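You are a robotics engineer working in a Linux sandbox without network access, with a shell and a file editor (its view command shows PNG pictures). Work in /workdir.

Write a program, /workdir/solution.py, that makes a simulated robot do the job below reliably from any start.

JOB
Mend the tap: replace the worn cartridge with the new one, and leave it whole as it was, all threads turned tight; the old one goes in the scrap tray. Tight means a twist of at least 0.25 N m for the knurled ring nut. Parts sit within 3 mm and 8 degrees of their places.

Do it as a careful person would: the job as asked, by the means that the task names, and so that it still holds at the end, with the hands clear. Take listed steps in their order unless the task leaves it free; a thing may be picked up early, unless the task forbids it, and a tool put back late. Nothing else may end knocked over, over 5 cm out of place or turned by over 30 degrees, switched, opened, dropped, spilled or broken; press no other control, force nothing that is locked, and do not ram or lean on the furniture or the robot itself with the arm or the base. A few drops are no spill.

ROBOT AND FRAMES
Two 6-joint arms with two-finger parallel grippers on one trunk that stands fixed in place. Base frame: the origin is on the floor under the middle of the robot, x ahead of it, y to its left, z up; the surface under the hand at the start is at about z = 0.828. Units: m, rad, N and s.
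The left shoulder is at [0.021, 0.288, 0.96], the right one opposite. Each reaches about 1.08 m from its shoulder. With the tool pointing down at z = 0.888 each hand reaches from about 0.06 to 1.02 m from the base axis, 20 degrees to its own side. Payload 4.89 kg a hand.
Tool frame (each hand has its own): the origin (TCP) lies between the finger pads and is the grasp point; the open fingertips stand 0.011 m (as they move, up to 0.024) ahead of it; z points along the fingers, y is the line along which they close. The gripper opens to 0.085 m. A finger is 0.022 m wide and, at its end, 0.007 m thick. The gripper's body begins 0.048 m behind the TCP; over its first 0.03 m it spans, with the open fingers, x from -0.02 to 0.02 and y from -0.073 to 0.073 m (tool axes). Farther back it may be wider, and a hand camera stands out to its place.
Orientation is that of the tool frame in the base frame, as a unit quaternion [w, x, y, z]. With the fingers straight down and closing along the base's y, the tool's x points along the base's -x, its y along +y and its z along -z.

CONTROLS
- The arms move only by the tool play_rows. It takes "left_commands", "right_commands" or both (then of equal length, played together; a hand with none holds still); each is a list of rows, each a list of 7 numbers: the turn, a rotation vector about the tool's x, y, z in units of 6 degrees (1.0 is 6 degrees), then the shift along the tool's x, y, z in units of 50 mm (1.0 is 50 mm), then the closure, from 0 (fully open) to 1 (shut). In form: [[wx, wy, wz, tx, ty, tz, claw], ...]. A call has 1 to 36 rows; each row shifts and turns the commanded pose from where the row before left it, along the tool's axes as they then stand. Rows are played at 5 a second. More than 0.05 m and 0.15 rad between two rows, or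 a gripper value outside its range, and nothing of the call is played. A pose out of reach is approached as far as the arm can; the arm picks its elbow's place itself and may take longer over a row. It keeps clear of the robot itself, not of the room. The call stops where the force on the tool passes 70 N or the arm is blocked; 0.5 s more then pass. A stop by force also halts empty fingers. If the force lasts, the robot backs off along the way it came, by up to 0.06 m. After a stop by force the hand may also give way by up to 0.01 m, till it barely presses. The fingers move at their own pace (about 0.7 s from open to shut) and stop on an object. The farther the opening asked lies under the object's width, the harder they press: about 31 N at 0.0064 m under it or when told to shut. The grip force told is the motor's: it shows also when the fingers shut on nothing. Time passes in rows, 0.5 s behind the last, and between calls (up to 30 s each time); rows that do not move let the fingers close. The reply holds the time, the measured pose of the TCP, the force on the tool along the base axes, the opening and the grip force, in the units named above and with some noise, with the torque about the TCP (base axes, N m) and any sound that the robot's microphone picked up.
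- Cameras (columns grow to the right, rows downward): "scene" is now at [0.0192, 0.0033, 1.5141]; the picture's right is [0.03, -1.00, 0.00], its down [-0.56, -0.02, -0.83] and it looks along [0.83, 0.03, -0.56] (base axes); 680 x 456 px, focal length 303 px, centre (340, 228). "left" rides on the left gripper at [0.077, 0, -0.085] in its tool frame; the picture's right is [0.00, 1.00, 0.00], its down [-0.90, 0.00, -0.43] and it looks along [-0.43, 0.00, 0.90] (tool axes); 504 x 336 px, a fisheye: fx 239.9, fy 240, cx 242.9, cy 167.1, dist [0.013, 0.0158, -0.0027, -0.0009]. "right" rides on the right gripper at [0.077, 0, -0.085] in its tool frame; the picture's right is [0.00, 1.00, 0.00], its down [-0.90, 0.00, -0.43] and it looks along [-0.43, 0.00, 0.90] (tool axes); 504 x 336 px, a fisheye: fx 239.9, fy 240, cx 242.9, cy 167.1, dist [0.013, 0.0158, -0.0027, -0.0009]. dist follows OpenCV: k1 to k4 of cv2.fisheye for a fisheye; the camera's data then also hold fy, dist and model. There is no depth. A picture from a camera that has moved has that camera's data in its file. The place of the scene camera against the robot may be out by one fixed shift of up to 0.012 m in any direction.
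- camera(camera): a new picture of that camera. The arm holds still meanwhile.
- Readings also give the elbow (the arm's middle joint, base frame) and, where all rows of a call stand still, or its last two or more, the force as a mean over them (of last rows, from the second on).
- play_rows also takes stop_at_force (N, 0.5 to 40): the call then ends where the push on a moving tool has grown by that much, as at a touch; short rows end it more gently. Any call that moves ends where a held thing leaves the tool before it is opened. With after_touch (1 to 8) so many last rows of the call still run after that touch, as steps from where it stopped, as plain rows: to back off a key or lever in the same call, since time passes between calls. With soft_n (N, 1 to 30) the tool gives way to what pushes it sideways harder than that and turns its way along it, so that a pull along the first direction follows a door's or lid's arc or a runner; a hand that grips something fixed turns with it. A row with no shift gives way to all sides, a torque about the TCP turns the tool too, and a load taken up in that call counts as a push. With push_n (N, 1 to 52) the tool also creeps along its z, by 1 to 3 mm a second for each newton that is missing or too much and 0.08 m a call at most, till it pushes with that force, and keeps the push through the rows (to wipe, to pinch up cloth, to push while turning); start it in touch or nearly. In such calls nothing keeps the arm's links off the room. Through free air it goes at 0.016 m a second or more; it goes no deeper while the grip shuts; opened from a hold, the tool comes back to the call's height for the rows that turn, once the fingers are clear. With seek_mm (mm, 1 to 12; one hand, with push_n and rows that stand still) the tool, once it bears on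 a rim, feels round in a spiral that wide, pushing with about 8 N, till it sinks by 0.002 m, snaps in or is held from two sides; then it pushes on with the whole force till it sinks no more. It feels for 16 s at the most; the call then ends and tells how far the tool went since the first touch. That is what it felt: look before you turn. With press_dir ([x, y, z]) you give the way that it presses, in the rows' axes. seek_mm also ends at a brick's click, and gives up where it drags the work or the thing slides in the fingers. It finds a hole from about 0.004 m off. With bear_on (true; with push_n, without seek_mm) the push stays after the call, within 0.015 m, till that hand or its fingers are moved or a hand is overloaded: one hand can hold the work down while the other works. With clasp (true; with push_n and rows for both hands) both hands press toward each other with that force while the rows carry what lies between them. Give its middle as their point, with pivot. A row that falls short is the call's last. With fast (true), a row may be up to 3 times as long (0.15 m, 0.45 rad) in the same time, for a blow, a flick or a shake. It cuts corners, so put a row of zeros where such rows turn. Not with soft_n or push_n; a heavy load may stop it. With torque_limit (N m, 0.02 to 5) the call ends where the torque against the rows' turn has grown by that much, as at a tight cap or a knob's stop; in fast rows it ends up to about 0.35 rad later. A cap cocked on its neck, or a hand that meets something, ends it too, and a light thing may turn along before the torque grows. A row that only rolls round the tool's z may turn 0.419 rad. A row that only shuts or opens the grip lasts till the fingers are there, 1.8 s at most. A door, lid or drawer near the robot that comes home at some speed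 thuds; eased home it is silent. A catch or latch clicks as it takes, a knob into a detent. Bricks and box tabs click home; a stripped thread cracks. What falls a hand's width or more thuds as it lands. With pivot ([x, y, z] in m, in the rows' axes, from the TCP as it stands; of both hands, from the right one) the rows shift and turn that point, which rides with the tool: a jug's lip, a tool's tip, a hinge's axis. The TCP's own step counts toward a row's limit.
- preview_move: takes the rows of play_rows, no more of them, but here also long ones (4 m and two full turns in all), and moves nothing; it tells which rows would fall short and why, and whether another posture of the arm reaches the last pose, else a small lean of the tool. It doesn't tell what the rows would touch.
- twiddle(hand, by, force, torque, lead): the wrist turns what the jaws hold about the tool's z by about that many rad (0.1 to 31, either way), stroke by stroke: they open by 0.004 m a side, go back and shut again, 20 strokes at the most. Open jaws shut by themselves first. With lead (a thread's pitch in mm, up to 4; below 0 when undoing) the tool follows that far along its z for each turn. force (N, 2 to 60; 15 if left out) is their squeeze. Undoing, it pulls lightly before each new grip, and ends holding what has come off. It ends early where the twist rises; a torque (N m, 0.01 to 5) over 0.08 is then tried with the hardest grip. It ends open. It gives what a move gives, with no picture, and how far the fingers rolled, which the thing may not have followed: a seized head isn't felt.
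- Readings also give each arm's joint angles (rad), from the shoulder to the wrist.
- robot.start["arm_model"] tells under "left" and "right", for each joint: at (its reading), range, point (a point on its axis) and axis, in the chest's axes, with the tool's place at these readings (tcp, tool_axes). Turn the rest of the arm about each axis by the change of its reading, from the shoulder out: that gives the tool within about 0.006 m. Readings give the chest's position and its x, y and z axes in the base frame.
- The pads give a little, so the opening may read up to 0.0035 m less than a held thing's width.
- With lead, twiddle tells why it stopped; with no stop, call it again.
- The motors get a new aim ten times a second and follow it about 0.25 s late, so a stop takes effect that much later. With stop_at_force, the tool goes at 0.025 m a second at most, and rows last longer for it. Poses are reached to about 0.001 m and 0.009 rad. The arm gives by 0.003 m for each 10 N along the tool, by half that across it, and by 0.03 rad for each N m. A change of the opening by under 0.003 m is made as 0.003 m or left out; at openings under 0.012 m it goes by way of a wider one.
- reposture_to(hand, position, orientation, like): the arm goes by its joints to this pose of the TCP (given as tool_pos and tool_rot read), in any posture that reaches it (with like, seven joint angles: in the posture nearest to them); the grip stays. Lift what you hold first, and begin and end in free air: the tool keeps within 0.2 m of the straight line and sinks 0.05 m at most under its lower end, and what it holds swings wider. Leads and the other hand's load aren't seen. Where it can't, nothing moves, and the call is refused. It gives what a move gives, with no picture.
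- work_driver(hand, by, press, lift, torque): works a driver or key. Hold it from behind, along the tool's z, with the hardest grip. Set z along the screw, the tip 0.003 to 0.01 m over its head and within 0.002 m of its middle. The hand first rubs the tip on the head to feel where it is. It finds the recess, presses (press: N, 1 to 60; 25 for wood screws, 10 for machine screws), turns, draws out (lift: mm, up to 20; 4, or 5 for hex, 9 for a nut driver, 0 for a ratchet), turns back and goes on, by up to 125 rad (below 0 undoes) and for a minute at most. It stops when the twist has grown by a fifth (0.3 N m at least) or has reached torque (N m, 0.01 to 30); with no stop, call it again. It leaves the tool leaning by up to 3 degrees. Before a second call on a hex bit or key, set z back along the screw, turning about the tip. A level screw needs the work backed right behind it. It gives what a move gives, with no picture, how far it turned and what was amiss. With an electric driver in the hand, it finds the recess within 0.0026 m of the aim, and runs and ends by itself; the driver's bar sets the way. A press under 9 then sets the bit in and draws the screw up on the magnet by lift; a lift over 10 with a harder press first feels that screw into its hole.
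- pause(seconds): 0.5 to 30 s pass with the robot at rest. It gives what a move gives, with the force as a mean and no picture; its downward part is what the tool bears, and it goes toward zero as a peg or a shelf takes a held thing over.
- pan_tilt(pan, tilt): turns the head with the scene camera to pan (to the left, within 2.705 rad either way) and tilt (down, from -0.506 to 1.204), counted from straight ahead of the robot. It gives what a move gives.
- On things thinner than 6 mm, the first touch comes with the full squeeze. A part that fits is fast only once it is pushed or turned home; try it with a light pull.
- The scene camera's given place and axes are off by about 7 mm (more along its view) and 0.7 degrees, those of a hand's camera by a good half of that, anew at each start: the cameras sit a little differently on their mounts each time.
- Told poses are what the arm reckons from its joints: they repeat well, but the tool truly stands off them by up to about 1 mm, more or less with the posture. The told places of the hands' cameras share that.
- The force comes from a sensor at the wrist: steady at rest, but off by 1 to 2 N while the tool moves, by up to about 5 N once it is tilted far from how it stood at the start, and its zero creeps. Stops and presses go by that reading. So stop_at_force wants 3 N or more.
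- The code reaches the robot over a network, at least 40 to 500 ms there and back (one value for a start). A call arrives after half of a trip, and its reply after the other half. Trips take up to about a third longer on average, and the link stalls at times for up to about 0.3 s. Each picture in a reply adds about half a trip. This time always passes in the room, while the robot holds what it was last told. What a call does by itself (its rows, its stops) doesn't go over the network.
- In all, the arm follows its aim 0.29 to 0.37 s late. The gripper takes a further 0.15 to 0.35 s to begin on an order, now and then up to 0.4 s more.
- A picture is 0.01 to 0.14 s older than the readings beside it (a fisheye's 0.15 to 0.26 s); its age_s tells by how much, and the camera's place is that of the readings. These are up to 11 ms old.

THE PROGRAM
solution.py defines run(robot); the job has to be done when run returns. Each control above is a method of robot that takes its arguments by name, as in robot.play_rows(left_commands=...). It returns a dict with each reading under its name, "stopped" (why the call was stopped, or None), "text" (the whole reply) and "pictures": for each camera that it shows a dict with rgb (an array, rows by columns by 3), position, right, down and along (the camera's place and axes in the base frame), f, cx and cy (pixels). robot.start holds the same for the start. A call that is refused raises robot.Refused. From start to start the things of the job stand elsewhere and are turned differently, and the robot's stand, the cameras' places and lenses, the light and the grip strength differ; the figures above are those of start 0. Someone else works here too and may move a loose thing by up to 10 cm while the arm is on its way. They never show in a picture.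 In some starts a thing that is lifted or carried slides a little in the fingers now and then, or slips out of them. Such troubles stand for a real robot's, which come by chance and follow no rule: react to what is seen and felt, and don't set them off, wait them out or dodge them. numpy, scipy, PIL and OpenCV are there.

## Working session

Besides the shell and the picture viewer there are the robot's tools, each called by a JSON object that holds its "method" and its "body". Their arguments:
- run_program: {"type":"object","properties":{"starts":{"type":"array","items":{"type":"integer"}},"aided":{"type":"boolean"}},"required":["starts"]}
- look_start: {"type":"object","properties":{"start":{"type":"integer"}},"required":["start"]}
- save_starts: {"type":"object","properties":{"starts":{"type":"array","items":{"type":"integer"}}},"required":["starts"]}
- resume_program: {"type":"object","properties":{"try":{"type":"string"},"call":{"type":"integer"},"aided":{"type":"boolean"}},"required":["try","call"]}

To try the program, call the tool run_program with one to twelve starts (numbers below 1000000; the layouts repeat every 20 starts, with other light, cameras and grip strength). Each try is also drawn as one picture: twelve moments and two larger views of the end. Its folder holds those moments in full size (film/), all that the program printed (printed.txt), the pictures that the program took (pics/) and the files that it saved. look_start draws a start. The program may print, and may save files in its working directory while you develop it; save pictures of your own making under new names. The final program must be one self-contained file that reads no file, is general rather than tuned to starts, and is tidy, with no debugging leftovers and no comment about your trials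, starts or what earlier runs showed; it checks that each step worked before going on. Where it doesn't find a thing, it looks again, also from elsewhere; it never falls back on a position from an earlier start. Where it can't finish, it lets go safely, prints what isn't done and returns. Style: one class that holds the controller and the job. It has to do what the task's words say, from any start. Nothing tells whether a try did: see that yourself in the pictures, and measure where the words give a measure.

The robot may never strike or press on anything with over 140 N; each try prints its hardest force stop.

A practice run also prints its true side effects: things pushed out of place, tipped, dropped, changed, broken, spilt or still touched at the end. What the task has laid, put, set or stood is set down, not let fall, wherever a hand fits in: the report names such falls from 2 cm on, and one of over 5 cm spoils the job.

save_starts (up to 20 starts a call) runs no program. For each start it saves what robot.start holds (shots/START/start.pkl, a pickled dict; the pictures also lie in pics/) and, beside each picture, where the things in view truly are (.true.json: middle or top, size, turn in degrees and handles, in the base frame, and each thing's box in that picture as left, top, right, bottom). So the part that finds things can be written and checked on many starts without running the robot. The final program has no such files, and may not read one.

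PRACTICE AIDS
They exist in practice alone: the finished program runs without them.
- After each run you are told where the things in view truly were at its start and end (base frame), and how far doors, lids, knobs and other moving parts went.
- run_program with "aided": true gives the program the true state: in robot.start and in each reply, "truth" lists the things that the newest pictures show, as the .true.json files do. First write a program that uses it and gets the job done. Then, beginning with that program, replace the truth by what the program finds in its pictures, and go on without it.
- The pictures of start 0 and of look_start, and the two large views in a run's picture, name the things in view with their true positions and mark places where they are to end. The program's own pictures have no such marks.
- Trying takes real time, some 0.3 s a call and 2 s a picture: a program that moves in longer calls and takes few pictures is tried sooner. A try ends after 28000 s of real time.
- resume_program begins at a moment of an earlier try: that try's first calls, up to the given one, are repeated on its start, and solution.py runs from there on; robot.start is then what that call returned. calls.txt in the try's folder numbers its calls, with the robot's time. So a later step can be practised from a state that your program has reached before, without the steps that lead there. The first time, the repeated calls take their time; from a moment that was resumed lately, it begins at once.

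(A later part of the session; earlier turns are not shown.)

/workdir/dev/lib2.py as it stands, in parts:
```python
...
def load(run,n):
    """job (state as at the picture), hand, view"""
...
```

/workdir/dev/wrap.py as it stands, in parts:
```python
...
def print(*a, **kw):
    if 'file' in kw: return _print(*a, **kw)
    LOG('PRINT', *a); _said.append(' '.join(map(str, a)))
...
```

{"method": "run_program", "body": {"starts": [1000,1001,1002,1003,1004,1005,1006,1007,1008,1009]}}

```text
start 1000: the program ran to its end; ended at 692 s after 328 calls; force stops 0; side effects: none; picture: runs/041_start1000/film.png
truly, at the start (base frame, m): spare mixer tap middle [0.641, -0.061, 0.895], turned -92.0 degrees; new cartridge middle [0.626, 0.15, 0.868], turned 168.0 degrees; cover dome middle [0.672, -0.062, 0.964], turned -92.0 degrees; tap lever middle [0.639, -0.06, 0.999], turned -92.0 degrees; scrap tray top [0.573, -0.257, 0.832], turned -104.0 degrees; scrap tray middle [0.573, -0.257, 0.843], turned -104.0 degrees; tap parts tray middle [0.621, 0.235, 0.834], turned -82.0 degrees; battery tester test button middle [0.796, -0.334, 0.851], slid to -0.0 (shut 0.0, open 0.003); rechargeable battery middle [0.78, -0.25, 0.853], turned -80.0 degrees; rechargeable battery middle [0.8, -0.215, 0.853], turned -80.0 degrees; battery tester middle [0.83, -0.33, 0.848], turned -84.0 degrees; ultraviolet box lid middle [0.834, -0.53, 0.885], turned to -0.0 degrees (shut 0.0, open 100.0); ultraviolet box middle [0.816, -0.53, 0.853], turned -90.0 degrees; measuring jug middle [0.84, 0.27, 0.9], turned 110.0 degrees; ultraviolet box start button middle [0.763, -0.61, 0.861], slid to -0.0 (shut 0.0, open 0.003)
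truly, at the end (base frame, m): spare mixer tap middle [0.641, -0.06, 0.895], turned -92.0 degrees; cover dome middle [0.672, -0.062, 0.964], turned -93.0 degrees; tap lever middle [0.639, -0.061, 0.999], turned -92.0 degrees; worn cartridge middle [0.575, -0.255, 0.868], turned -104.0 degrees; scrap tray top [0.573, -0.257, 0.832], turned -104.0 degrees
truly, parts that move: battery tester test button slides from 0 (shut) to 3 (open) mm: -0 at the start, -0 to -0 on the way, -0 at the end; ultraviolet box lid turns from 0 (shut) to 100 (open) degrees: -0 at the start, -0 to -0 on the way, -0 at the end; ultraviolet box start button slides from 0 (shut) to 3 (open) mm: -0 at the start, -0 to -0 on the way, -0 at the end; scent diffuser mist button slides from 0 (shut) to 3 (open) mm: -0 at the start, -0 to -0 on the way, -0 at the end; wax warmer heat dial turns from 0 (shut) to 180 (open) degrees: 0 at the start, 0 to 0 on the way, 0 at the end; top centre bench drawer slides from 0 (shut) to 380 (open) mm: 0 at the start, 0 to 0 on the way, 0 at the end; middle centre bench drawer slides from 0 (shut) to 380 (open) mm: 0 at the start, 0 to 0 on the way, 0 at the end; top right bench drawer slides from 0 (shut) to 380 (open) mm: 0 at the start, 0 to 0 on the way, 0 at the end
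The ring nut is tight at 0.48 N m.
The tap is mended.

start 1001: the program ran to its end; ended at 694 s after 331 calls; force stops 0; side effects: none; picture: runs/041_start1001/film.png
truly, at the start (base frame, m): spare mixer tap middle [0.739, 0.056, 0.895], turned -65.0 degrees; new cartridge middle [0.748, 0.244, 0.868], turned -97.0 degrees; cover dome middle [0.766, 0.069, 0.964], turned -65.0 degrees; tap lever middle [0.737, 0.055, 0.999], turned -65.0 degrees; scrap tray top [0.757, -0.202, 0.832], turned -68.0 degrees
truly, at the end (base frame, m): spare mixer tap middle [0.739, 0.056, 0.895], turned -65.0 degrees; cover dome middle [0.767, 0.069, 0.964], turned -65.0 degrees; tap lever middle [0.737, 0.055, 0.999], turned -66.0 degrees; worn cartridge middle [0.759, -0.203, 0.868], turned -69.0 degrees; scrap tray top [0.757, -0.202, 0.832], turned -68.0 degrees
truly, parts that move: battery tester test button slides from 0 (shut) to 3 (open) mm: -0 at the start, -0 to -0 on the way, -0 at the end; scent diffuser mist button slides from 0 (shut) to 3 (open) mm: -0 at the start, -0 to -0 on the way, -0 at the end; ultraviolet box lid turns from 0 (shut) to 100 (open) degrees: -0 at the start, -0 to -0 on the way, -0 at the end; ultraviolet box start button slides from 0 (shut) to 3 (open) mm: -0 at the start, -0 to -0 on the way, -0 at the end; top centre bench drawer slides from 0 (shut) to 380 (open) mm: 0 at the start, 0 to 0 on the way, 0 at the end; wax warmer heat dial turns from 0 (shut) to 180 (open) degrees: 0 at the start, 0 to 0 on the way, 0 at the end; middle centre bench drawer slides from 0 (shut) to 380 (open) mm: 0 at the start, 0 to 0 on the way, 0 at the end; top right bench drawer slides from 0 (shut) to 380 (open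) mm: 0 at the start, 0 to 0 on the way, 0 at the end
The ring nut is tight at 0.48 N m.
The tap is mended.

start 1002: the program ran to its end; ended at 738 s after 376 calls; force stops 0; side effects: none; picture: runs/041_start1002/film.png
truly, at the start (base frame, m): spare mixer tap middle [0.663, 0.047, 0.895], turned -113.0 degrees; new cartridge middle [0.692, 0.23, 0.868], turned -135.0 degrees; cover dome middle [0.692, 0.035, 0.964], turned -113.0 degrees; tap lever middle [0.662, 0.048, 0.999], turned -113.0 degrees; scrap tray top [0.666, -0.15, 0.832], turned -85.0 degrees; tap parts tray middle [0.663, 0.31, 0.834], turned -90.0 degrees; scrap tray middle [0.666, -0.15, 0.843], turned -85.0 degrees
truly, at the end (base frame, m): spare mixer tap middle [0.664, 0.047, 0.895], turned -113.0 degrees; cover dome middle [0.692, 0.035, 0.964], turned -113.0 degrees; tap lever middle [0.662, 0.048, 0.999], turned -112.0 degrees; worn cartridge middle [0.668, -0.148, 0.868], turned -116.0 degrees; scrap tray top [0.666, -0.15, 0.832], turned -85.0 degrees
truly, parts that move: battery tester test button slides from 0 (shut) to 3 (open) mm: -0 at the start, -0 to -0 on the way, -0 at the end; ultraviolet box lid turns from 0 (shut) to 100 (open) degrees: -0 at the start, -0 to -0 on the way, -0 at the end; electric toothbrush power button slides from 0 (shut) to 3 (open) mm: -0 at the start, -0 to -0 on the way, -0 at the end; top centre bench drawer slides from 0 (shut) to 380 (open) mm: 0 at the start, 0 to 0 on the way, 0 at the end; wax warmer heat dial turns from 0 (shut) to 180 (open) degrees: 0 at the start, 0 to 0 on the way, 0 at the end; middle centre bench drawer slides from 0 (shut) to 380 (open) mm: 0 at the start, 0 to 0 on the way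, 0 at the end; top right bench drawer slides from 0 (shut) to 380 (open) mm: 0 at the start, 0 to 0 on the way, 0 at the end
Trouble while trying to take off the ring nut: the nut slipped out of the fingers
Trouble while trying to take off the ring nut: the nut does not come free
The ring nut is tight at 0.45 N m.
The tap is mended.

start 1003: the program ran to its end; ended at 946 s after 375 calls; force stops 0; side effects: none; picture: runs/041_start1003/film.png
truly, at the start (base frame, m): spare mixer tap middle [0.596, 0.132, 0.895], turned -112.0 degrees; new cartridge middle [0.612, 0.319, 0.868], turned -76.0 degrees; cover dome middle [0.625, 0.12, 0.964], turned -112.0 degrees; tap lever middle [0.595, 0.132, 0.999], turned -112.0 degrees; scrap tray top [0.656, -0.117, 0.832], turned -86.0 degrees; scrap tray middle [0.656, -0.117, 0.843], turned -86.0 degrees
truly, at the end (base frame, m): spare mixer tap middle [0.596, 0.132, 0.895], turned -112.0 degrees; cover dome middle [0.625, 0.12, 0.964], turned -112.0 degrees; tap lever middle [0.595, 0.133, 0.999], turned -112.0 degrees; worn cartridge middle [0.656, -0.116, 0.868], turned -115.0 degrees; scrap tray top [0.656, -0.117, 0.832], turned -86.0 degrees
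truly, parts that move: battery tester test button slides from 0 (shut) to 3 (open) mm: -0 at the start, -0 to -0 on the way, -0 at the end; ultraviolet box lid turns from 0 (shut) to 100 (open) degrees: -0 at the start, -0 to -0 on the way, -0 at the end; top centre bench drawer slides from 0 (shut) to 380 (open) mm: 0 at the start, 0 to 0 on the way, 0 at the end; wax warmer heat dial turns from 0 (shut) to 180 (open) degrees: 0 at the start, 0 to 0 on the way, 0 at the end; middle centre bench drawer slides from 0 (shut) to 380 (open) mm: 0 at the start, 0 to 0 on the way, 0 at the end; top right bench drawer slides from 0 (shut) to 380 (open) mm: 0 at the start, 0 to 0 on the way, 0 at the end
Trouble while trying to screw the ring nut tight: the fingers did not shut on the nut
The ring nut is tight at 0.43 N m.
The tap is mended.

start 1004: the program ran to its end; ended at 665 s after 328 calls; force stops 0; side effects: none; picture: runs/041_start1004/film.png
truly, at the start (base frame, m): spare mixer tap middle [0.559, 0.069, 0.895], turned -59.0 degrees; new cartridge middle [0.584, 0.251, 0.868], turned 61.0 degrees; cover dome middle [0.585, 0.085, 0.964], turned -59.0 degrees; tap lever middle [0.557, 0.069, 0.999], turned -59.0 degrees; scrap tray top [0.511, -0.137, 0.832], turned -99.0 degrees; tap parts tray middle [0.564, 0.34, 0.834], turned -90.0 degrees; scrap tray middle [0.511, -0.137, 0.843], turned -99.0 degrees
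truly, at the end (base frame, m): spare mixer tap middle [0.559, 0.069, 0.895], turned -59.0 degrees; cover dome middle [0.585, 0.085, 0.964], turned -59.0 degrees; tap lever middle [0.557, 0.069, 0.999], turned -59.0 degrees; worn cartridge middle [0.511, -0.136, 0.868], turned -68.0 degrees; scrap tray top [0.511, -0.137, 0.832], turned -99.0 degrees; mixer tap leaflet middle [0.561, 0.709, 0.961], turned -96.0 degrees
truly, parts that move: battery tester test button slides from 0 (shut) to 3 (open) mm: -0 at the start, -0 to -0 on the way, -0 at the end; ultraviolet box lid turns from 0 (shut) to 100 (open) degrees: -0 at the start, -0 to -0 on the way, -0 at the end; top centre bench drawer slides from 0 (shut) to 380 (open) mm: 0 at the start, 0 to 0 on the way, 0 at the end; wax warmer heat dial turns from 0 (shut) to 180 (open) degrees: 0 at the start, 0 to 0 on the way, 0 at the end; middle centre bench drawer slides from 0 (shut) to 380 (open) mm: 0 at the start, 0 to 0 on the way, 0 at the end; top right bench drawer slides from 0 (shut) to 380 (open) mm: 0 at the start, 0 to 0 on the way, 0 at the end
The ring nut is tight at 0.47 N m.
The tap is mended.

start 1005: the program ran to its end; ended at 656 s after 328 calls; force stops 0; side effects: none; picture: runs/041_start1005/film.png
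truly, at the start (base frame, m): spare mixer tap middle [0.602, 0.007, 0.895], turned -111.0 degrees; new cartridge middle [0.557, 0.187, 0.868], turned 175.0 degrees; cover dome middle [0.631, -0.004, 0.964], turned -111.0 degrees; tap lever middle [0.6, 0.008, 0.999], turned -111.0 degrees; scrap tray top [0.529, -0.236, 0.832], turned -81.0 degrees; scrap tray middle [0.529, -0.236, 0.843], turned -81.0 degrees; tap parts tray middle [0.564, 0.279, 0.834], turned -92.0 degrees; rechargeable battery middle [0.73, -0.2, 0.853], turned -80.0 degrees
truly, at the end (base frame, m): spare mixer tap middle [0.602, 0.007, 0.895], turned -111.0 degrees; cover dome middle [0.631, -0.004, 0.964], turned -111.0 degrees; tap lever middle [0.6, 0.008, 0.999], turned -111.0 degrees; worn cartridge middle [0.53, -0.234, 0.868], turned -111.0 degrees; scrap tray top [0.529, -0.236, 0.832], turned -81.0 degrees; mixer tap leaflet middle [0.573, 0.66, 0.961], turned -92.0 degrees
truly, parts that move: battery tester test button slides from 0 (shut) to 3 (open) mm: -0 at the start, -0 to -0 on the way, -0 at the end; scent diffuser lid turns from 0 (shut) to 110 (open) degrees: -0 at the start, -0 to -0 on the way, -0 at the end; scent diffuser mist button slides from 0 (shut) to 3 (open) mm: -0 at the start, -0 to -0 on the way, -0 at the end; ultraviolet box lid turns from 0 (shut) to 100 (open) degrees: -0 at the start, -0 to -0 on the way, -0 at the end; ultraviolet box start button slides from 0 (shut) to 3 (open) mm: -0 at the start, -0 to -0 on the way, -0 at the end; top right bench drawer slides from 0 (shut) to 380 (open) mm: 0 at the start, 0 to 0 on the way, 0 at the end; top centre bench drawer slides from 0 (shut) to 380 (open) mm: 0 at the start, 0 to 0 on the way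, 0 at the end; wax warmer heat dial turns from 0 (shut) to 180 (open) degrees: 0 at the start, 0 to 0 on the way, 0 at the end
The ring nut is tight at 0.47 N m.
The tap is mended.

start 1006: the program ran to its end; ended at 2431 s after 894 calls; force stops 0; side effects: mx cartridge on the floor; picture: runs/041_start1006/film.png
truly, at the start (base frame, m): spare mixer tap middle [0.6, 0.034, 0.895], turned -71.0 degrees; new cartridge middle [0.527, 0.221, 0.868], turned 68.0 degrees; cover dome middle [0.629, 0.044, 0.964], turned -71.0 degrees; tap lever middle [0.599, 0.033, 0.999], turned -71.0 degrees; scrap tray top [0.668, -0.175, 0.832], turned -82.0 degrees; scrap tray middle [0.668, -0.175, 0.843], turned -82.0 degrees; rechargeable battery middle [0.78, -0.15, 0.853], turned -80.0 degrees; battery tester test button middle [0.796, -0.234, 0.851], slid to -0.0 (shut 0.0, open 0.003)
truly, at the end (base frame, m): spare mixer tap middle [0.6, 0.034, 0.895], turned -71.0 degrees; new cartridge middle [0.103, 0.326, 0.016], turned 73.0 degrees; knurled ring nut middle [0.565, 0.295, 0.84], turned 88.0 degrees; cover dome middle [0.654, 0.265, 0.847], turned -56.0 degrees; tap lever middle [0.571, 0.374, 0.849], turned -85.0 degrees; worn cartridge middle [0.669, -0.176, 0.868], turned -82.0 degrees; scrap tray top [0.668, -0.175, 0.832], turned -82.0 degrees
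truly, parts that move: battery tester test button slides from 0 (shut) to 3 (open) mm: -0 at the start, -0 to -0 on the way, -0 at the end; scent diffuser mist button slides from 0 (shut) to 3 (open) mm: -0 at the start, -0 to -0 on the way, -0 at the end; ultraviolet box lid turns from 0 (shut) to 100 (open) degrees: -0 at the start, -0 to -0 on the way, -0 at the end; electric toothbrush power button slides from 0 (shut) to 3 (open) mm: -0 at the start, -0 to -0 on the way, -0 at the end; top centre bench drawer slides from 0 (shut) to 380 (open) mm: 0 at the start, 0 to 0 on the way, 0 at the end; wax warmer heat dial turns from 0 (shut) to 180 (open) degrees: 0 at the start, 0 to 0 on the way, 0 at the end; middle centre bench drawer slides from 0 (shut) to 380 (open) mm: 0 at the start, 0 to 0 on the way, 0 at the end; ultrasonic cleaner start button slides from 0 (shut) to 3 (open) mm: -0 at the start, -0 to -0 on the way, -0 at the end
Trouble while trying to take off the lever: the lever slipped out of the fingers
Trouble while trying to put in the new cartridge: the new cartridge is not where it was
Trouble while trying to put in the new cartridge: the new cartridge is not to be seen
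Trouble while trying to put in the new cartridge: the new cartridge is not to be seen
Trouble while trying to put in the new cartridge: the new cartridge is not to be seen
Not done: put in the new cartridge; screw the ring nut tight; press on the dome; press on the lever; check the scrap tray

start 1007: the program ran to its end; ended at 731 s after 368 calls; force stops 0; side effects: none; picture: runs/041_start1007/film.png
truly, at the start (base frame, m): spare mixer tap middle [0.57, -0.034, 0.895], turned -89.0 degrees; new cartridge middle [0.537, 0.172, 0.868], turned 77.0 degrees; cover dome middle [0.601, -0.034, 0.964], turned -89.0 degrees; tap lever middle [0.568, -0.034, 0.999], turned -89.0 degrees; scrap tray top [0.523, -0.234, 0.832], turned -71.0 degrees; scrap tray middle [0.523, -0.234, 0.843], turned -71.0 degrees; tap parts tray middle [0.51, 0.276, 0.834], turned -96.0 degrees
truly, at the end (base frame, m): spare mixer tap middle [0.57, -0.034, 0.895], turned -89.0 degrees; cover dome middle [0.601, -0.034, 0.964], turned -90.0 degrees; tap lever middle [0.568, -0.034, 0.999], turned -89.0 degrees; worn cartridge middle [0.523, -0.23, 0.868], turned -105.0 degrees; scrap tray top [0.523, -0.234, 0.832], turned -71.0 degrees; mixer tap leaflet middle [0.531, 0.767, 0.961], turned -88.0 degrees
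truly, parts that move: battery tester test button slides from 0 (shut) to 3 (open) mm: -0 at the start, -0 to -0 on the way, -0 at the end; scent diffuser lid turns from 0 (shut) to 110 (open) degrees: -0 at the start, -0 to -0 on the way, -0 at the end; scent diffuser mist button slides from 0 (shut) to 3 (open) mm: -0 at the start, -0 to -0 on the way, -0 at the end; ultraviolet box lid turns from 0 (shut) to 100 (open) degrees: -0 at the start, -0 to -0 on the way, -0 at the end; ultraviolet box start button slides from 0 (shut) to 3 (open) mm: -0 at the start, -0 to -0 on the way, -0 at the end; top centre bench drawer slides from 0 (shut) to 380 (open) mm: 0 at the start, 0 to 0 on the way, 0 at the end; wax warmer heat dial turns from 0 (shut) to 180 (open) degrees: 0 at the start, 0 to 0 on the way, 0 at the end; middle centre bench drawer slides from 0 (shut) to 380 (open) mm: 0 at the start, 0 to 0 on the way, 0 at the end
Trouble while trying to put the worn cartridge in the scrap tray: the worn cartridge slid in the fingers
The ring nut is tight at 0.55 N m.
The tap is mended.

start 1008: the program ran to its end; ended at 648 s after 331 calls; force stops 0; side effects: none; picture: runs/041_start1008/film.png
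truly, at the start (base frame, m): spare mixer tap middle [0.689, -0.102, 0.895], turned -101.0 degrees; new cartridge middle [0.693, 0.104, 0.868], turned 131.0 degrees; cover dome middle [0.719, -0.108, 0.964], turned -101.0 degrees; tap lever middle [0.687, -0.102, 0.999], turned -101.0 degrees; scrap tray top [0.714, -0.354, 0.832], turned -99.0 degrees; scrap tray middle [0.714, -0.354, 0.843], turned -99.0 degrees
truly, at the end (base frame, m): spare mixer tap middle [0.689, -0.102, 0.895], turned -101.0 degrees; cover dome middle [0.719, -0.108, 0.964], turned -102.0 degrees; tap lever middle [0.687, -0.102, 0.999], turned -101.0 degrees; worn cartridge middle [0.716, -0.352, 0.868], turned -100.0 degrees; scrap tray top [0.714, -0.354, 0.832], turned -99.0 degrees
truly, parts that move: scent diffuser lid turns from 0 (shut) to 110 (open) degrees: -0 at the start, -0 to -0 on the way, -0 at the end; battery tester test button slides from 0 (shut) to 3 (open) mm: -0 at the start, -0 to -0 on the way, -0 at the end; scent diffuser mist button slides from 0 (shut) to 3 (open) mm: -0 at the start, -0 to -0 on the way, -0 at the end; ultraviolet box lid turns from 0 (shut) to 100 (open) degrees: -0 at the start, -0 to -0 on the way, -0 at the end; ultraviolet box start button slides from 0 (shut) to 3 (open) mm: -0 at the start, -0 to -0 on the way, -0 at the end; top centre bench drawer slides from 0 (shut) to 380 (open) mm: 0 at the start, 0 to 0 on the way, 0 at the end; wax warmer heat dial turns from 0 (shut) to 180 (open) degrees: 0 at the start, 0 to 0 on the way, 0 at the end; middle centre bench drawer slides from 0 (shut) to 380 (open) mm: 0 at the start, 0 to 0 on the way, 0 at the end
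The ring nut is tight at 0.43 N m.
The tap is mended.

start 1009: the program ran to its end; ended at 733 s after 332 calls; force stops 0; side effects: none; picture: runs/041_start1009/film.png
truly, at the start (base frame, m): spare mixer tap middle [0.527, 0.045, 0.895], turned -120.0 degrees; new cartridge middle [0.555, 0.212, 0.868], turned 61.0 degrees; cover dome middle [0.554, 0.03, 0.964], turned -120.0 degrees; tap lever middle [0.525, 0.046, 0.999], turned -120.0 degrees; scrap tray top [0.553, -0.192, 0.832], turned -100.0 degrees; tap parts tray middle [0.507, 0.316, 0.834], turned -84.0 degrees; reading glasses middle [0.71, 0.15, 0.849], turned -78.0 degrees; measuring jug middle [0.74, 0.37, 0.9], turned 110.0 degrees; silver ring middle [0.68, 0.01, 0.832], turned -90.0 degrees; scrap tray middle [0.553, -0.192, 0.843], turned -100.0 degrees
truly, at the end (base frame, m): spare mixer tap middle [0.527, 0.045, 0.895], turned -120.0 degrees; cover dome middle [0.554, 0.03, 0.964], turned -116.0 degrees; tap lever middle [0.525, 0.046, 0.999], turned -120.0 degrees; worn cartridge middle [0.554, -0.19, 0.868], turned -130.0 degrees; scrap tray top [0.553, -0.192, 0.832], turned -100.0 degrees; mixer tap leaflet middle [0.505, 0.701, 0.961], turned -88.0 degrees
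truly, parts that move: battery tester test button slides from 0 (shut) to 3 (open) mm: -0 at the start, -0 to -0 on the way, -0 at the end; ultraviolet box lid turns from 0 (shut) to 100 (open) degrees: -0 at the start, -0 to -0 on the way, -0 at the end; ultraviolet box start button slides from 0 (shut) to 3 (open) mm: -0 at the start, -0 to -0 on the way, -0 at the end; top centre bench drawer slides from 0 (shut) to 380 (open) mm: 0 at the start, 0 to 0 on the way, 0 at the end; wax warmer heat dial turns from 0 (shut) to 180 (open) degrees: 0 at the start, 0 to 0 on the way, 0 at the end; middle centre bench drawer slides from 0 (shut) to 380 (open) mm: 0 at the start, 0 to 0 on the way, 0 at the end; top right bench drawer slides from 0 (shut) to 380 (open) mm: 0 at the start, 0 to 0 on the way, 0 at the end; ultrasonic cleaner start button slides from 0 (shut) to 3 (open) mm: -0 at the start, -0 to -0 on the way, -0 at the end
The ring nut is tight at 0.47 N m.
The tap is mended.
```

```bash
cd /workdir && ls runs/041_start1006 runs/041_start1006/film && sed -n 70,125p runs/041_start1006/calls.txt | cut -c1-200; ls runs/041_start1006/pics | grep png | head -40 | tr '\n' ' '
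```

```text
runs/041_start1006:
calls.txt
film
film.png
pics
printed.txt
solution.py

runs/041_start1006/film:
00_0s.png
01_57s.png
02_108s.png
03_206s.png
04_321s.png
05_498s.png
06_846s.png
07_1047s.png
08_1319s.png
09_1628s.png
10_2004s.png
11_2431s.png
70 137.7 s play_rows
71 138.9 s play_rows
72 139.0 s camera
73 140.5 s play_rows
74 144.5 s play_rows
75 149.7 s play_rows
76 150.9 s play_rows
77 151.0 s camera
78 152.4 s play_rows
79 156.2 s play_rows
80 161.4 s play_rows
81 162.6 s play_rows
82 162.7 s camera
83 194.4 s play_rows
84 195.8 s play_rows
85 201.2 s play_rows
86 202.6 s play_rows
87 203.6 s play_rows
88 206.4 s play_rows
89 207.4 s play_rows
90 208.4 s play_rows
91 210.6 s play_rows
92 212.4 s play_rows
93 214.2 s play_rows
94 215.9 s play_rows
95 217.1 s play_rows
96 217.2 s camera
97 218.8 s play_rows
98 221.0 s play_rows
99 224.9 s play_rows
100 226.1 s play_rows
101 226.2 s camera
102 231.5 s play_rows
103 235.5 s play_rows
104 237.6 s play_rows
105 239.2 s play_rows
106 241.8 s play_rows
107 244.2 s play_rows
108 245.6 s play_rows
109 250.0 s play_rows
110 254.9 s play_rows
111 256.2 s play_rows
112 257.4 s play_rows
113 257.4 s camera
114 259.2 s play_rows
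115 261.0 s play_rows
116 262.8 s play_rows
117 265.0 s play_rows
118 268.3 s play_rows
119 269.9 s play_rows
120 271.7 s play_rows
121 272.7 s play_rows
122 273.9 s play_rows
123 274.0 s camera
124 275.1 s play_rows
125 278.2 s play_rows
000_left.png 000_right.png 000_scene.png 001_scene.png 008_right.png 011_right.png 015_right.png 019_right.png 022_right.png 026_right.png 030_right.png 034_right.png 037_right.png 044_left.png 048_left.png 052_left.png 055_left.png 059_left.png 063_left.png 066_left.png 072_left.png 090_left.png 097_left.png 103_left.png 119_left.png 125_left.png 140_right.png 151_right.png 160_left.png 172_left.png 181_left.png 188_left.png 200_left.png 209_left.png 216_left.png 255_left.png 264_left.png 272_right.png 284_right.png 292_right.png 
```

View /workdir/runs/041_start1006/film.png

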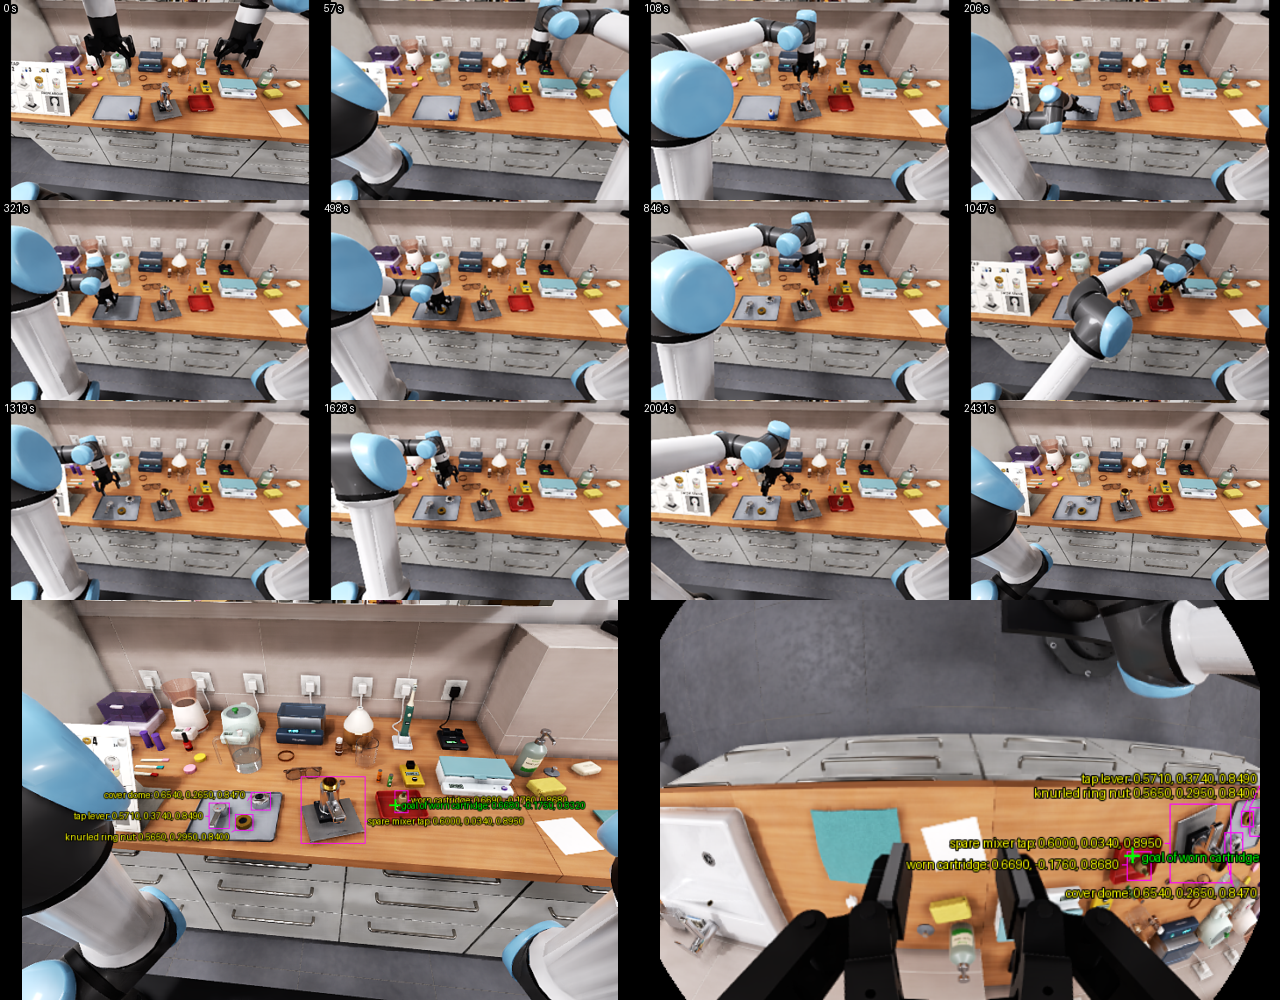

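```bash
cd /workdir && sed -n 50,70p runs/041_start1006/calls.txt | tr '\n' ';'; python - <<'EOF'
import cv2,json,numpy as np
ims=[]
for n in ('063','066','072','090','097','103'):
    im=cv2.imread(f'runs/041_start1006/pics/{n}_left.png'); j=json.load(open(f'runs/041_start1006/pics/{n}_left.json')); print(n,j['position'])
    cv2.putText(im,n,(5,20),0,.7,(0,255,255),2); ims.append(im)
cv2.imwrite('view/a.png',np.vstack([np.hstack(ims[:3]),np.hstack(ims[3:])]))
EOF
```

```text
50 95.8 s camera;51 99.5 s play_rows;52 100.7 s play_rows;53 100.8 s camera;54 105.3 s play_rows;55 107.8 s play_rows;56 109.0 s play_rows;57 109.2 s camera;58 110.8 s play_rows;59 113.0 s play_rows;60 115.3 s play_rows;61 117.1 s play_rows;62 118.3 s play_rows;63 119.6 s play_rows;64 120.7 s play_rows;65 123.2 s play_rows;66 125.8 s pause;67 127.2 s play_rows;68 129.2 s play_rows;69 132.6 s play_rows;70 137.7 s play_rows;063 [0.6596, -0.0264, 1.1516]
066 [0.5249, 0.3203, 1.1761]
072 [0.5571, 0.0206, 1.1379]
090 [0.5866, 0.3472, 1.0012]
097 [0.4713, 0.1588, 1.001]
103 [0.6934, 0.1542, 0.9999]
```

View /workdir/view/a.png

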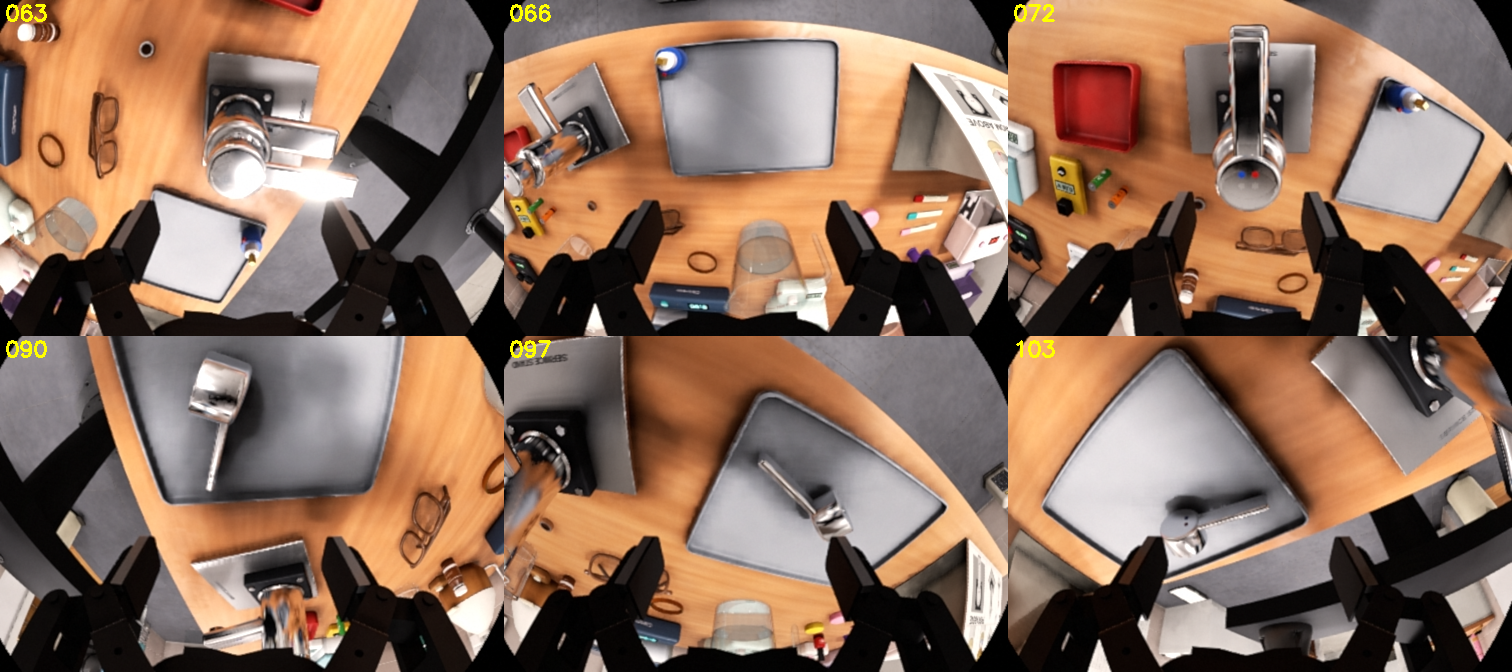

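```bash
cd /workdir && cat dev/events.py; cat dev/mkres.py; python dev/events.py runs/02[01]_* runs/032_* runs/037_* runs/040_* 2>&1 | cut -c1-220 | head -70; ls runs | cut -d_ -f1 | uniq -c | tr '\n' ' '
```

```text
import sys,json,numpy as np
from scipy.spatial.transform import Rotation as Rot
np.set_printoptions(precision=1,suppress=True)
def q2R(q): return Rot.from_quat([q[1],q[2],q[3],q[0]]).as_matrix()
N=['spare mixer tap','new cartridge','worn cartridge','cover dome','tap lever','knurled ring nut','scrap tray','tap parts tray']
for run in sys.argv[1:]:
    print('==',run); prev={}; cur=None; snd=[]
    for k,l in enumerate(open(run+'/truth.jsonl')):
        r=json.loads(l)
        if r['L']: cur=r
        if r.get('heard'): snd.append('%.0f:%s'%(cur['t'],r['heard']))
        for n in N:
            if n not in r['things']: continue
            v=r['things'][n]; p=np.array(v[:3]); rel={}
            for h in 'LR':
                R=q2R(cur[h+'q']); hy=np.degrees(np.arctan2(-R[0,1],R[1,1]))
                rel[h]=(R.T@(p-cur[h])*1000,(v[3]-hy+180)%360-180)
            if n in prev:
                p0,v0,rel0,t0=prev[n]
                still=np.linalg.norm(p-p0)<0.0025 and abs((v[3]-v0[3]+180)%360-180)<3 and abs(v[4]-v0[4])<2
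                held=any(np.linalg.norm(rel[h][0]-rel0[h][0])<1.9 and abs((rel[h][1]-rel0[h][1]+180)%360-180)<2.5 for h in 'LR') and abs(v[4]-v0[4])<2
                if not still and not held:
                    h=min('LR',key=lambda h:np.linalg.norm(rel0[h][0]))
                    print('  t %.0f-%.0f'%(t0,cur['t']),n,v0,'->',v,'| in',h,rel0[h][0],round(rel0[h][1]),'->',rel[h][0],round(rel[h][1]),'w',cur[h+'w'])
            prev[n]=(p,v,rel,cur['t'])
    print('  ',' '.join(snd))
"""mkres.py RUN PKL 'python body'  -> dev/res.py"""
import pickle,sys,numpy as np
st=pickle.load(open(f'runs/{sys.argv[1]}/p{int(sys.argv[2]):03d}.pkl','rb'))['state']
def conv(x):
    if isinstance(x,np.ndarray): return 'np.array(%r)'%x.tolist()
    if isinstance(x,dict): return '{'+', '.join('%r: %s'%(k,conv(v)) for k,v in x.items())+'}'
    return repr(x)
open('dev/res.py','w').write('''

# ==== dev: resume
_ST = %s
_init = TapRepair.__init__
def _init2(self, robot):
    robot.start = dict(robot.start, arm_model={k: v['model'] for k, v in _ST['hands'].items()})
    _init(self, robot)
TapRepair.__init__ = _init2
def MAIN(job):
    for k, v in _ST.items():
        if k != 'hands': setattr(job, k, v)
    for h in (job.left, job.right): vars(h).update(_ST['hands'][h.side])
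    %s
    job.withdraw(job.right); job.withdraw(job.left); print('DONE')
''' % (conv(st), sys.argv[3]))
== runs/020_start11
Traceback (most recent call last):
  File "/workdir/dev/events.py", line 8, in <module>
    for k,l in enumerate(open(run+'/truth.jsonl')):
                         ~~~~^^^^^^^^^^^^^^^^^^^^
FileNotFoundError: [Errno 2] No such file or directory: 'runs/020_start11/truth.jsonl'
      1 002       1 003       1 004       1 005       1 006       1 007       1 008       1 009       1 010       1 011       1 012       6 013       2 014      10 015       2 016      10 017       5 018       4 019       1 020      12 021       2 022       3 023       3 024       8 025       1 026       3 027       3 028       3 029       2 030       1 031      10 032       1 033       1 034       1 035       5 036      12 037       6 038       1 039      12 040      10 041 
```

```bash
cd /workdir && for r in runs/01[3-9]_* runs/02[0-5]_* runs/032_* runs/037_* runs/040_* runs/041_*; do f=$r/log.txt; [ -f $f ] || f=$r/printed.txt; m=$(grep -a -h -i "slipped\|slid in\|did not shut\|not where" $f | grep -a -v '!!' | head -2 | cut -c1-150); [ -n "$m" ] && echo "${r:5}: $m"; done; grep -l "inject\|Inject" runs/0*/solution.py | cut -d/ -f2 | cut -d_ -f1 | uniq | tr '\n' ' '
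```

```text
016_start7: 212 t427  PRINT Trouble while trying to screw the ring nut tight: the fingers did not shut on the nut
017_start13: 204 t408  PRINT Trouble while trying to put in the new cartridge: the new cartridge is not where it was
017_start6: 187 t413  PRINT Trouble while trying to put in the new cartridge: the new cartridge slipped out of the fingers
333 t760  PRINT Trouble while trying to press on the dome: the dome slipped out of the fingers
017_start9: 164 t315  PRINT Trouble while trying to put the worn cartridge in the scrap tray: the worn cartridge slipped out of the fingers
019_start0:  46 t106  PRINT Trouble while trying to take off the lever: the lever slipped out of the fingers
019_start11: 136 t234  PRINT Trouble while trying to take off the dome: the dome slipped out of the fingers
190 t346  PRINT Trouble while trying to take off the dome: the fingers did not shut on the dome
019_start3:  43 t 84  PRINT Trouble while trying to take off the lever: the lever slipped out of the fingers
 85 t173  PRINT Trouble while trying to take off the lever: the fingers did not shut on the lever
019_start5:  74 t138  PRINT Trouble while trying to take off the dome: the dome slipped out of the fingers
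121 t232  PRINT Trouble while trying to take off the dome: the fingers did not shut on the dome
021_start20: 103 t250  PRINT Trouble while trying to take off the ring nut: the nut slipped out of the fingers
021_start23: 275 t589  PRINT Trouble while trying to press on the lever: the lever slipped out of the fingers
021_start26: 347 t706  PRINT Trouble while trying to press on the dome: the parts tray is not where it was
395 t811  PRINT Trouble while trying to press on the dome: the parts tray is not where it was
021_start27: 216 t427  PRINT Trouble while trying to screw the ring nut tight: the fingers did not shut on the nut
023_start1: 389 t898  PRINT Trouble while trying to recover nut: the fingers did not shut on the nut
024_start3: 105 t201  PRINT Trouble while trying to recover new cartridge: the new cartridge slipped out of the fingers
024_start7: 304 t621  PRINT fake the nut is not where it was
024_start8: 299 t593  PRINT fake the nut is not where it was
025_start32: 143 t288  PRINT Trouble while trying to take off the ring nut: the nut slid in the fingers
025_start33: 168 t338  PRINT Trouble while trying to put the worn cartridge in the scrap tray: the worn cartridge slipped out of the fingers
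025_start35: 216 t404  PRINT Trouble while trying to screw the ring nut tight: the fingers did not shut on the nut
032_start42: 168 t356  PRINT Trouble while trying to put the worn cartridge in the scrap tray: the worn cartridge slipped out of the fingers
032_start44: 137 t281  PRINT Trouble while trying to take off the ring nut: the nut slipped out of the fingers
032_start46: 229 t440  PRINT Trouble while trying to screw the ring nut tight: the nut slipped out of the fingers
032_start49: 163 t336  PRINT Trouble while trying to put the worn cartridge in the scrap tray: the worn cartridge slid in the fingers
167 t343  PRINT Trouble while trying to put the worn cartridge in the scrap tray: the worn cartridge slipped out of the fingers
037_start56: 304 t638  PRINT Trouble while trying to press on the lever: the lever slipped out of the fingers
417 t940  PRINT Trouble while trying to press on the lever: the lever is not where it was
037_start58: 141 t298  PRINT Trouble while trying to take off the ring nut: the nut slipped out of the fingers
040_start67: 162 t357  PRINT Trouble while trying to put the worn cartridge in the scrap tray: the worn cartridge slid in the fingers
040_start69: 220 t460  PRINT Trouble while trying to screw the ring nut tight: the fingers did not shut on the nut
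041_start1002: Trouble while trying to take off the ring nut: the nut slipped out of the fingers
041_start1003: Trouble while trying to screw the ring nut tight: the fingers did not shut on the nut
041_start1006: Trouble while trying to take off the lever: the lever slipped out of the fingers
Trouble while trying to put in the new cartridge: the new cartridge is not where it was
041_start1007: Trouble while trying to put the worn cartridge in the scrap tray: the worn cartridge slid in the fingers
019 038 
```

```bash
cd /workdir && for r in 017_start6 017_start9 021_start20 021_start23 025_start32 025_start33 032_start42 032_start44 032_start46 032_start49 037_start56 037_start58 040_start67; do echo "== $r"; grep -a -m1 -B9 "slipped\|slid in" runs/$r/log.txt | grep -a ' \. [lr] ' | tail -5 | cut -c1-140; done; grep -a -B12 "dome slipped" runs/017_start6/log.txt | head -14 | cut -c1-140
```

```text
== 017_start6
181 t399    . l 1 at [524.8 222.5 959.3] F [ 0.  -0.1  0.1] Tz 0.01 w27.5  
182 t402    . l 2 stop_a=8 at [525.2 222.3 909.5] F [ 0.4 -0.7  0.4] Tz 0.0 w27.5  
184 t406    . l 5 stop_a=20 at [525.8 222.2 921.2] F [-0.3 -0.3 -0.7] Tz -0.02 w11.9  
185 t408    . l 5 at [524.7 223.3 970.4] F [ 0.3 -0.7 -0.5] Tz -0.01 w11.9  
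186 t410   . l 5 at [ 524.8  222.7 1050.8] F [ 0.7 -0.5 -0.1] Tz -0.01 w0.0 the held thing left the tool; the  thud
== 017_start9
158 t305    . r 2 stop_a=8 at [549.2  27.  992.6] F [-0.1  0.6  0.8] Tz 0.01 w38.8  
160 t307    . r 4 stop_a=20 at [ 549.4   27.  1004.8] F [-0.2 -0.1 -0.3] Tz -0.01 w22.8  
161 t309    . r 4 at [ 549.4   27.1 1040.1] F [-0.4  0.3 -0.2] Tz 0.0 w22.8  
162 t310    . r 1 at [ 549.5   26.9 1052.1] F [-0.4  0.1  0.1] Tz -0.01 w22.8  
163 t313    . r 12 at [ 549.8 -163.9 1052.5] F [-0.5  0.4  0.6] Tz 0.01 w0.0 the held thing left the tool; the  thud
== 021_start20
 96 t234    . l 36 torque=0.7 at [671.6 -61.9 979.9] F [ 3.1 -3.9 -0.8] Tz -0.01 w49.6  
 98 t240    . l 18 at [671.4 -60.9 979. ] F [-0.3  0.3  0. ] Tz 0.0 w65.6  
 99 t242    . l 1 at [671.5 -61.  980. ] F [-0.4  0.2  0.2] Tz -0.04 w65.6  
101 t246   . l 5 stop_a=8 at [671.5 -61.4 992.4] F [-0.2  0.2 -1.1] Tz 0.0 w48.8  
102 t247   . l 5 at [ 671.3  -61.1 1036.9] F [-0.4  0.  -0.1] Tz -0.02 w32.0 the held thing left the tool; the  
== 021_start23
267 t575     . l 4 at [672.9 458.  932.5] F [0.  0.1 0.4] Tz 0.0 w58.0  
270 t578     . l 1 at [673.1 459.6 906.9] F [-0.1 -0.2  0.5] Tz 0.01 w58.0  
271 t581     . l 2 stop_a=8 at [673.7 459.7 857. ] F [-0.4 -0.6  0.3] Tz 0.01 w58.0  
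273 t585     . l 5 stop_a=20 at [673.6 459.7 868.9] F [-0.5 -0.3 -1.4] Tz 0.0 w41.6  
274 t586     . l 5 at [673.9 459.6 916.6] F [-0.1  0.1 -0.2] Tz -0.02 w12.4 the held thing left the tool; the  
== 025_start32
136 t274    . l 36 torque=0.7 at [642.5  17.7 979.8] F [-3.2  4.9 -0.4] Tz 0.01 w48.7  
138 t280    . l 18 at [643.1  16.7 979.8] F [ 0.2 -0.1 -0.6] Tz 0.01 w65.1  
139 t280    . l 1 at [642.   17.4 979.5] F [ 0.7  0.3 -0.8] Tz 0.03 w65.1  
141 t284   . l 5 stop_a=8 at [642.2  18.2 992.2] F [-0.1  1.8  1.5] Tz -0.05 w49.3  
142 t286   . l 5 at [ 641.9   17.1 1038.4] F [ 0.3  0.2 -1.7] Tz 0.03 w22.9  
== 025_start33
162 t328   . r 2 stop_a=8 at [552.  -48.7 992.6] F [0.8 0.  0.4] Tz 0.04 w39.3  
164 t331   . r 4 stop_a=20 at [ 552.   -48.6 1004.6] F [ 0.7 -0.3 -0.6] Tz 0.04 w22.4  
165 t333   . r 4 at [ 552.7  -49.1 1040.1] F [ 0.7  0.3 -0.6] Tz 0.02 w22.4  
166 t334   . r 1 at [ 552.7  -49.1 1051.7] F [ 1.3  0.1 -0.5] Tz 0.02 w22.4  
167 t335   . r 12 at [ 558.2 -119.  1052. ] F [0.9 0.1 0. ] Tz 0.01 w0.0 the held thing left the tool; the  
== 032_start42
162 t346   . r 2 stop_a=8 at [688.7  32.9 992.6] F [ 0.7  1.1 -0.4] Tz 0.0 w38.9  
164 t348   . r 4 stop_a=20 at [ 688.4   33.  1004.2] F [ 0.4  0.8 -1.3] Tz -0.02 w22.7  
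165 t350   . r 1 stop_a=10 at [ 688.5   32.7 1022.5] F [ 0.1  1.2 -1.6] Tz -0.03 w22.7  
166 t352   . r 1 stop_a=10 at [ 688.5   33.6 1040.2] F [ 0.1  1.  -1.5] Tz -0.04 w22.7  
167 t353   . r 1 at [ 688.6   33.8 1052.2] F [ 0.2  0.8 -1.5] Tz -0.03 w0.0 the held thing left the tool; the  
== 032_start44
130 t266    . l 36 torque=0.7 at [585.5  85.1 979.5] F [-0.5  0.2  0. ] Tz 0.0 w49.6  
132 t272    . l 18 at [585.9  85.6 979.8] F [-0.4  0.2  0.3] Tz -0.02 w65.6  
134 t275   . l 5 stop_a=8 at [585.8  85.3 992. ] F [-0.2  0.  -0.9] Tz -0.01 w48.6  
135 t277   . l 2 stop_a=10 at [ 585.7   85.2 1015.6] F [-0.1  0.  -1.3] Tz -0.02 w48.6  
136 t279   . l 2 stop_a=10 at [ 586.3   85.2 1040.4] F [-0.4 -0.1 -0.6] Tz -0.02 w38.1 the held thing left the tool; the  
== 032_start46
223 t428     . l 2 stop_a=8 at [544.  295.  855.5] F [-0.2 -0.2  0.6] Tz 0.04 w64.6  
225 t432     . l 5 stop_a=8 at [543.3 294.8 867.3] F [-0.2  0.4 -0.4] Tz 0.03 w49.6  
226 t433     . l 2 stop_a=10 at [544.7 294.6 891.4] F [-0.1  0.2 -0.2] Tz 0.02 w49.6  
227 t435     . l 2 stop_a=10 at [543.6 294.7 915.8] F [-0.3  0.4 -0.4] Tz 0.02 w49.6  
228 t437    . l 7 at [ 543.4  295.4 1052.6] F [-0.2  0.6  0.4] Tz 0.01 w38.7 the held thing left the tool; the  thud
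== 032_start49
155 t322   . r 19 at [ 549.8   26.3 1051.1] F [-0.2  0.1  0. ] Tz 0.0 w38.8  
158 t326   . r 1 at [ 550.4   27.2 1039.6] F [-0.4  0.   0.5] Tz -0.01 w38.8  
159 t328   . r 2 stop_a=8 at [550.6  27.3 992.9] F [0.1 0.  0.3] Tz 0.0 w38.8  
161 t332   . r 4 stop_a=20 at [ 550.5   27.6 1004.2] F [-0.5  0.3 -1.4] Tz 0.0 w22.8  
162 t334   . r 1 stop_a=10 at [ 550.8   27.  1024. ] F [ 1.   0.  -0.2] Tz -0.04 w12.0 the held thing left the tool; the  
== 037_start56
299 t626     . l 5 stop_a=20 at [560.4 349.6 869.2] F [-0.2 -0.3 -2.8] Tz -0.01 w41.7  
300 t628     . l 2 stop_a=10 at [560.4 349.8 893.4] F [-0.6 -0.5 -2.9] Tz -0.01 w41.7  
301 t630     . l 2 stop_a=10 at [560.2 349.8 917.8] F [-0.3 -0.2 -2.9] Tz -0.01 w41.7  
302 t632    . l 7 at [ 560.   349.8 1052.5] F [-0.2 -0.2 -3. ] Tz -0.03 w41.7  
303 t636    . l 17 at [ 587.9   48.9 1052.2] F [-0.5  0.4 -1.4] Tz -0.01 w21.3 the held thing left the tool; the  thud
== 037_start58
135 t286    . l 18 at [762.5  35.3 980.3] F [-0.6  0.1 -0.2] Tz 0.0 w65.4  
136 t287    . l 1 at [762.5  37.1 979.5] F [-0.3 -0.1  0. ] Tz 0.0 w65.4  
138 t292   . l 5 stop_a=8 at [762.7  37.5 991.7] F [-0.2 -0.5 -0.6] Tz -0.01 w49.8  
139 t293   . l 2 stop_a=10 at [ 762.    37.  1015.8] F [-0.3 -0.2 -0.6] Tz -0.02 w49.8  
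140 t295   . l 2 stop_a=10 at [ 762.6   37.1 1038.9] F [ 0.2  0.1 -0.2] Tz -0.02 w38.8 the held thing left the tool; the  
== 040_start67
155 t344   . r 1 at [ 597.9  -35.9 1040.2] F [-0.3  0.6  0.6] Tz -0.02 w39.2  
156 t346   . r 2 stop_a=8 at [597.5 -35.4 992.4] F [0.7 0.5 0.8] Tz 0.02 w39.2  
158 t350   . r 4 stop_a=20 at [ 597.5  -35.2 1004.8] F [ 0.3  0.5 -0.1] Tz -0.01 w22.3  
159 t351   . r 1 stop_a=10 at [ 597.2  -35.1 1021.5] F [ 0.9 -0.7  0. ] Tz 0.0 w12.1 the held thing left the tool; the  
161 t356    . r 26 stop_a=6 at [ 597.3  -35.1 1017.4] F [0.5 0.5 0.9] Tz -0.01 w12.1 the force on the tool changed by a 
321 t738  > press_on dome
321 t738   > offer left dome
321 t738    > pick_up left dome
323 t741     . l 4 at [ 550.5  262.8 1052. ] F [ 0.2 -0.1 -1. ] Tz -0.01 w72.4  
324 t743     . l 3 at [ 550.8  262.7 1051.8] F [-0.2  0.2 -1. ] Tz -0.01 w72.1  
325 t745     . l 4 at [550.5 262.2 930.7] F [0.7 0.2 1. ] Tz 0.0 w72.1  
327 t746     = measure dome True q0.74 err [0.4 0.1 0.5] yaw -6.5 tilt 0.0/0 cpu0
328 t748     . l 1 at [550.8 262.2 905.5] F [0.3 0.  0. ] Tz 0.0 w72.1  
329 t751     . l 2 stop_a=8 at [550.5 262.  856.1] F [0.7 0.  0.3] Tz 0.0 w72.1  
331 t756     . l 5 stop_a=20 at [550.6 262.1 868.1] F [ 0.   0.2 -1.3] Tz -0.01 w56.4  
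332 t758     . l 5 at [550.1 262.  916.1] F [ 0.5 -0.1 -1.8] Tz -0.03 w45.6 the held thing left the tool; the  
332 t758     > note_slip left
333 t760      !! the dome slipped out of the fingers
333 t760  PRINT Trouble while trying to press on the dome: the dome slipped out of the fingers
```

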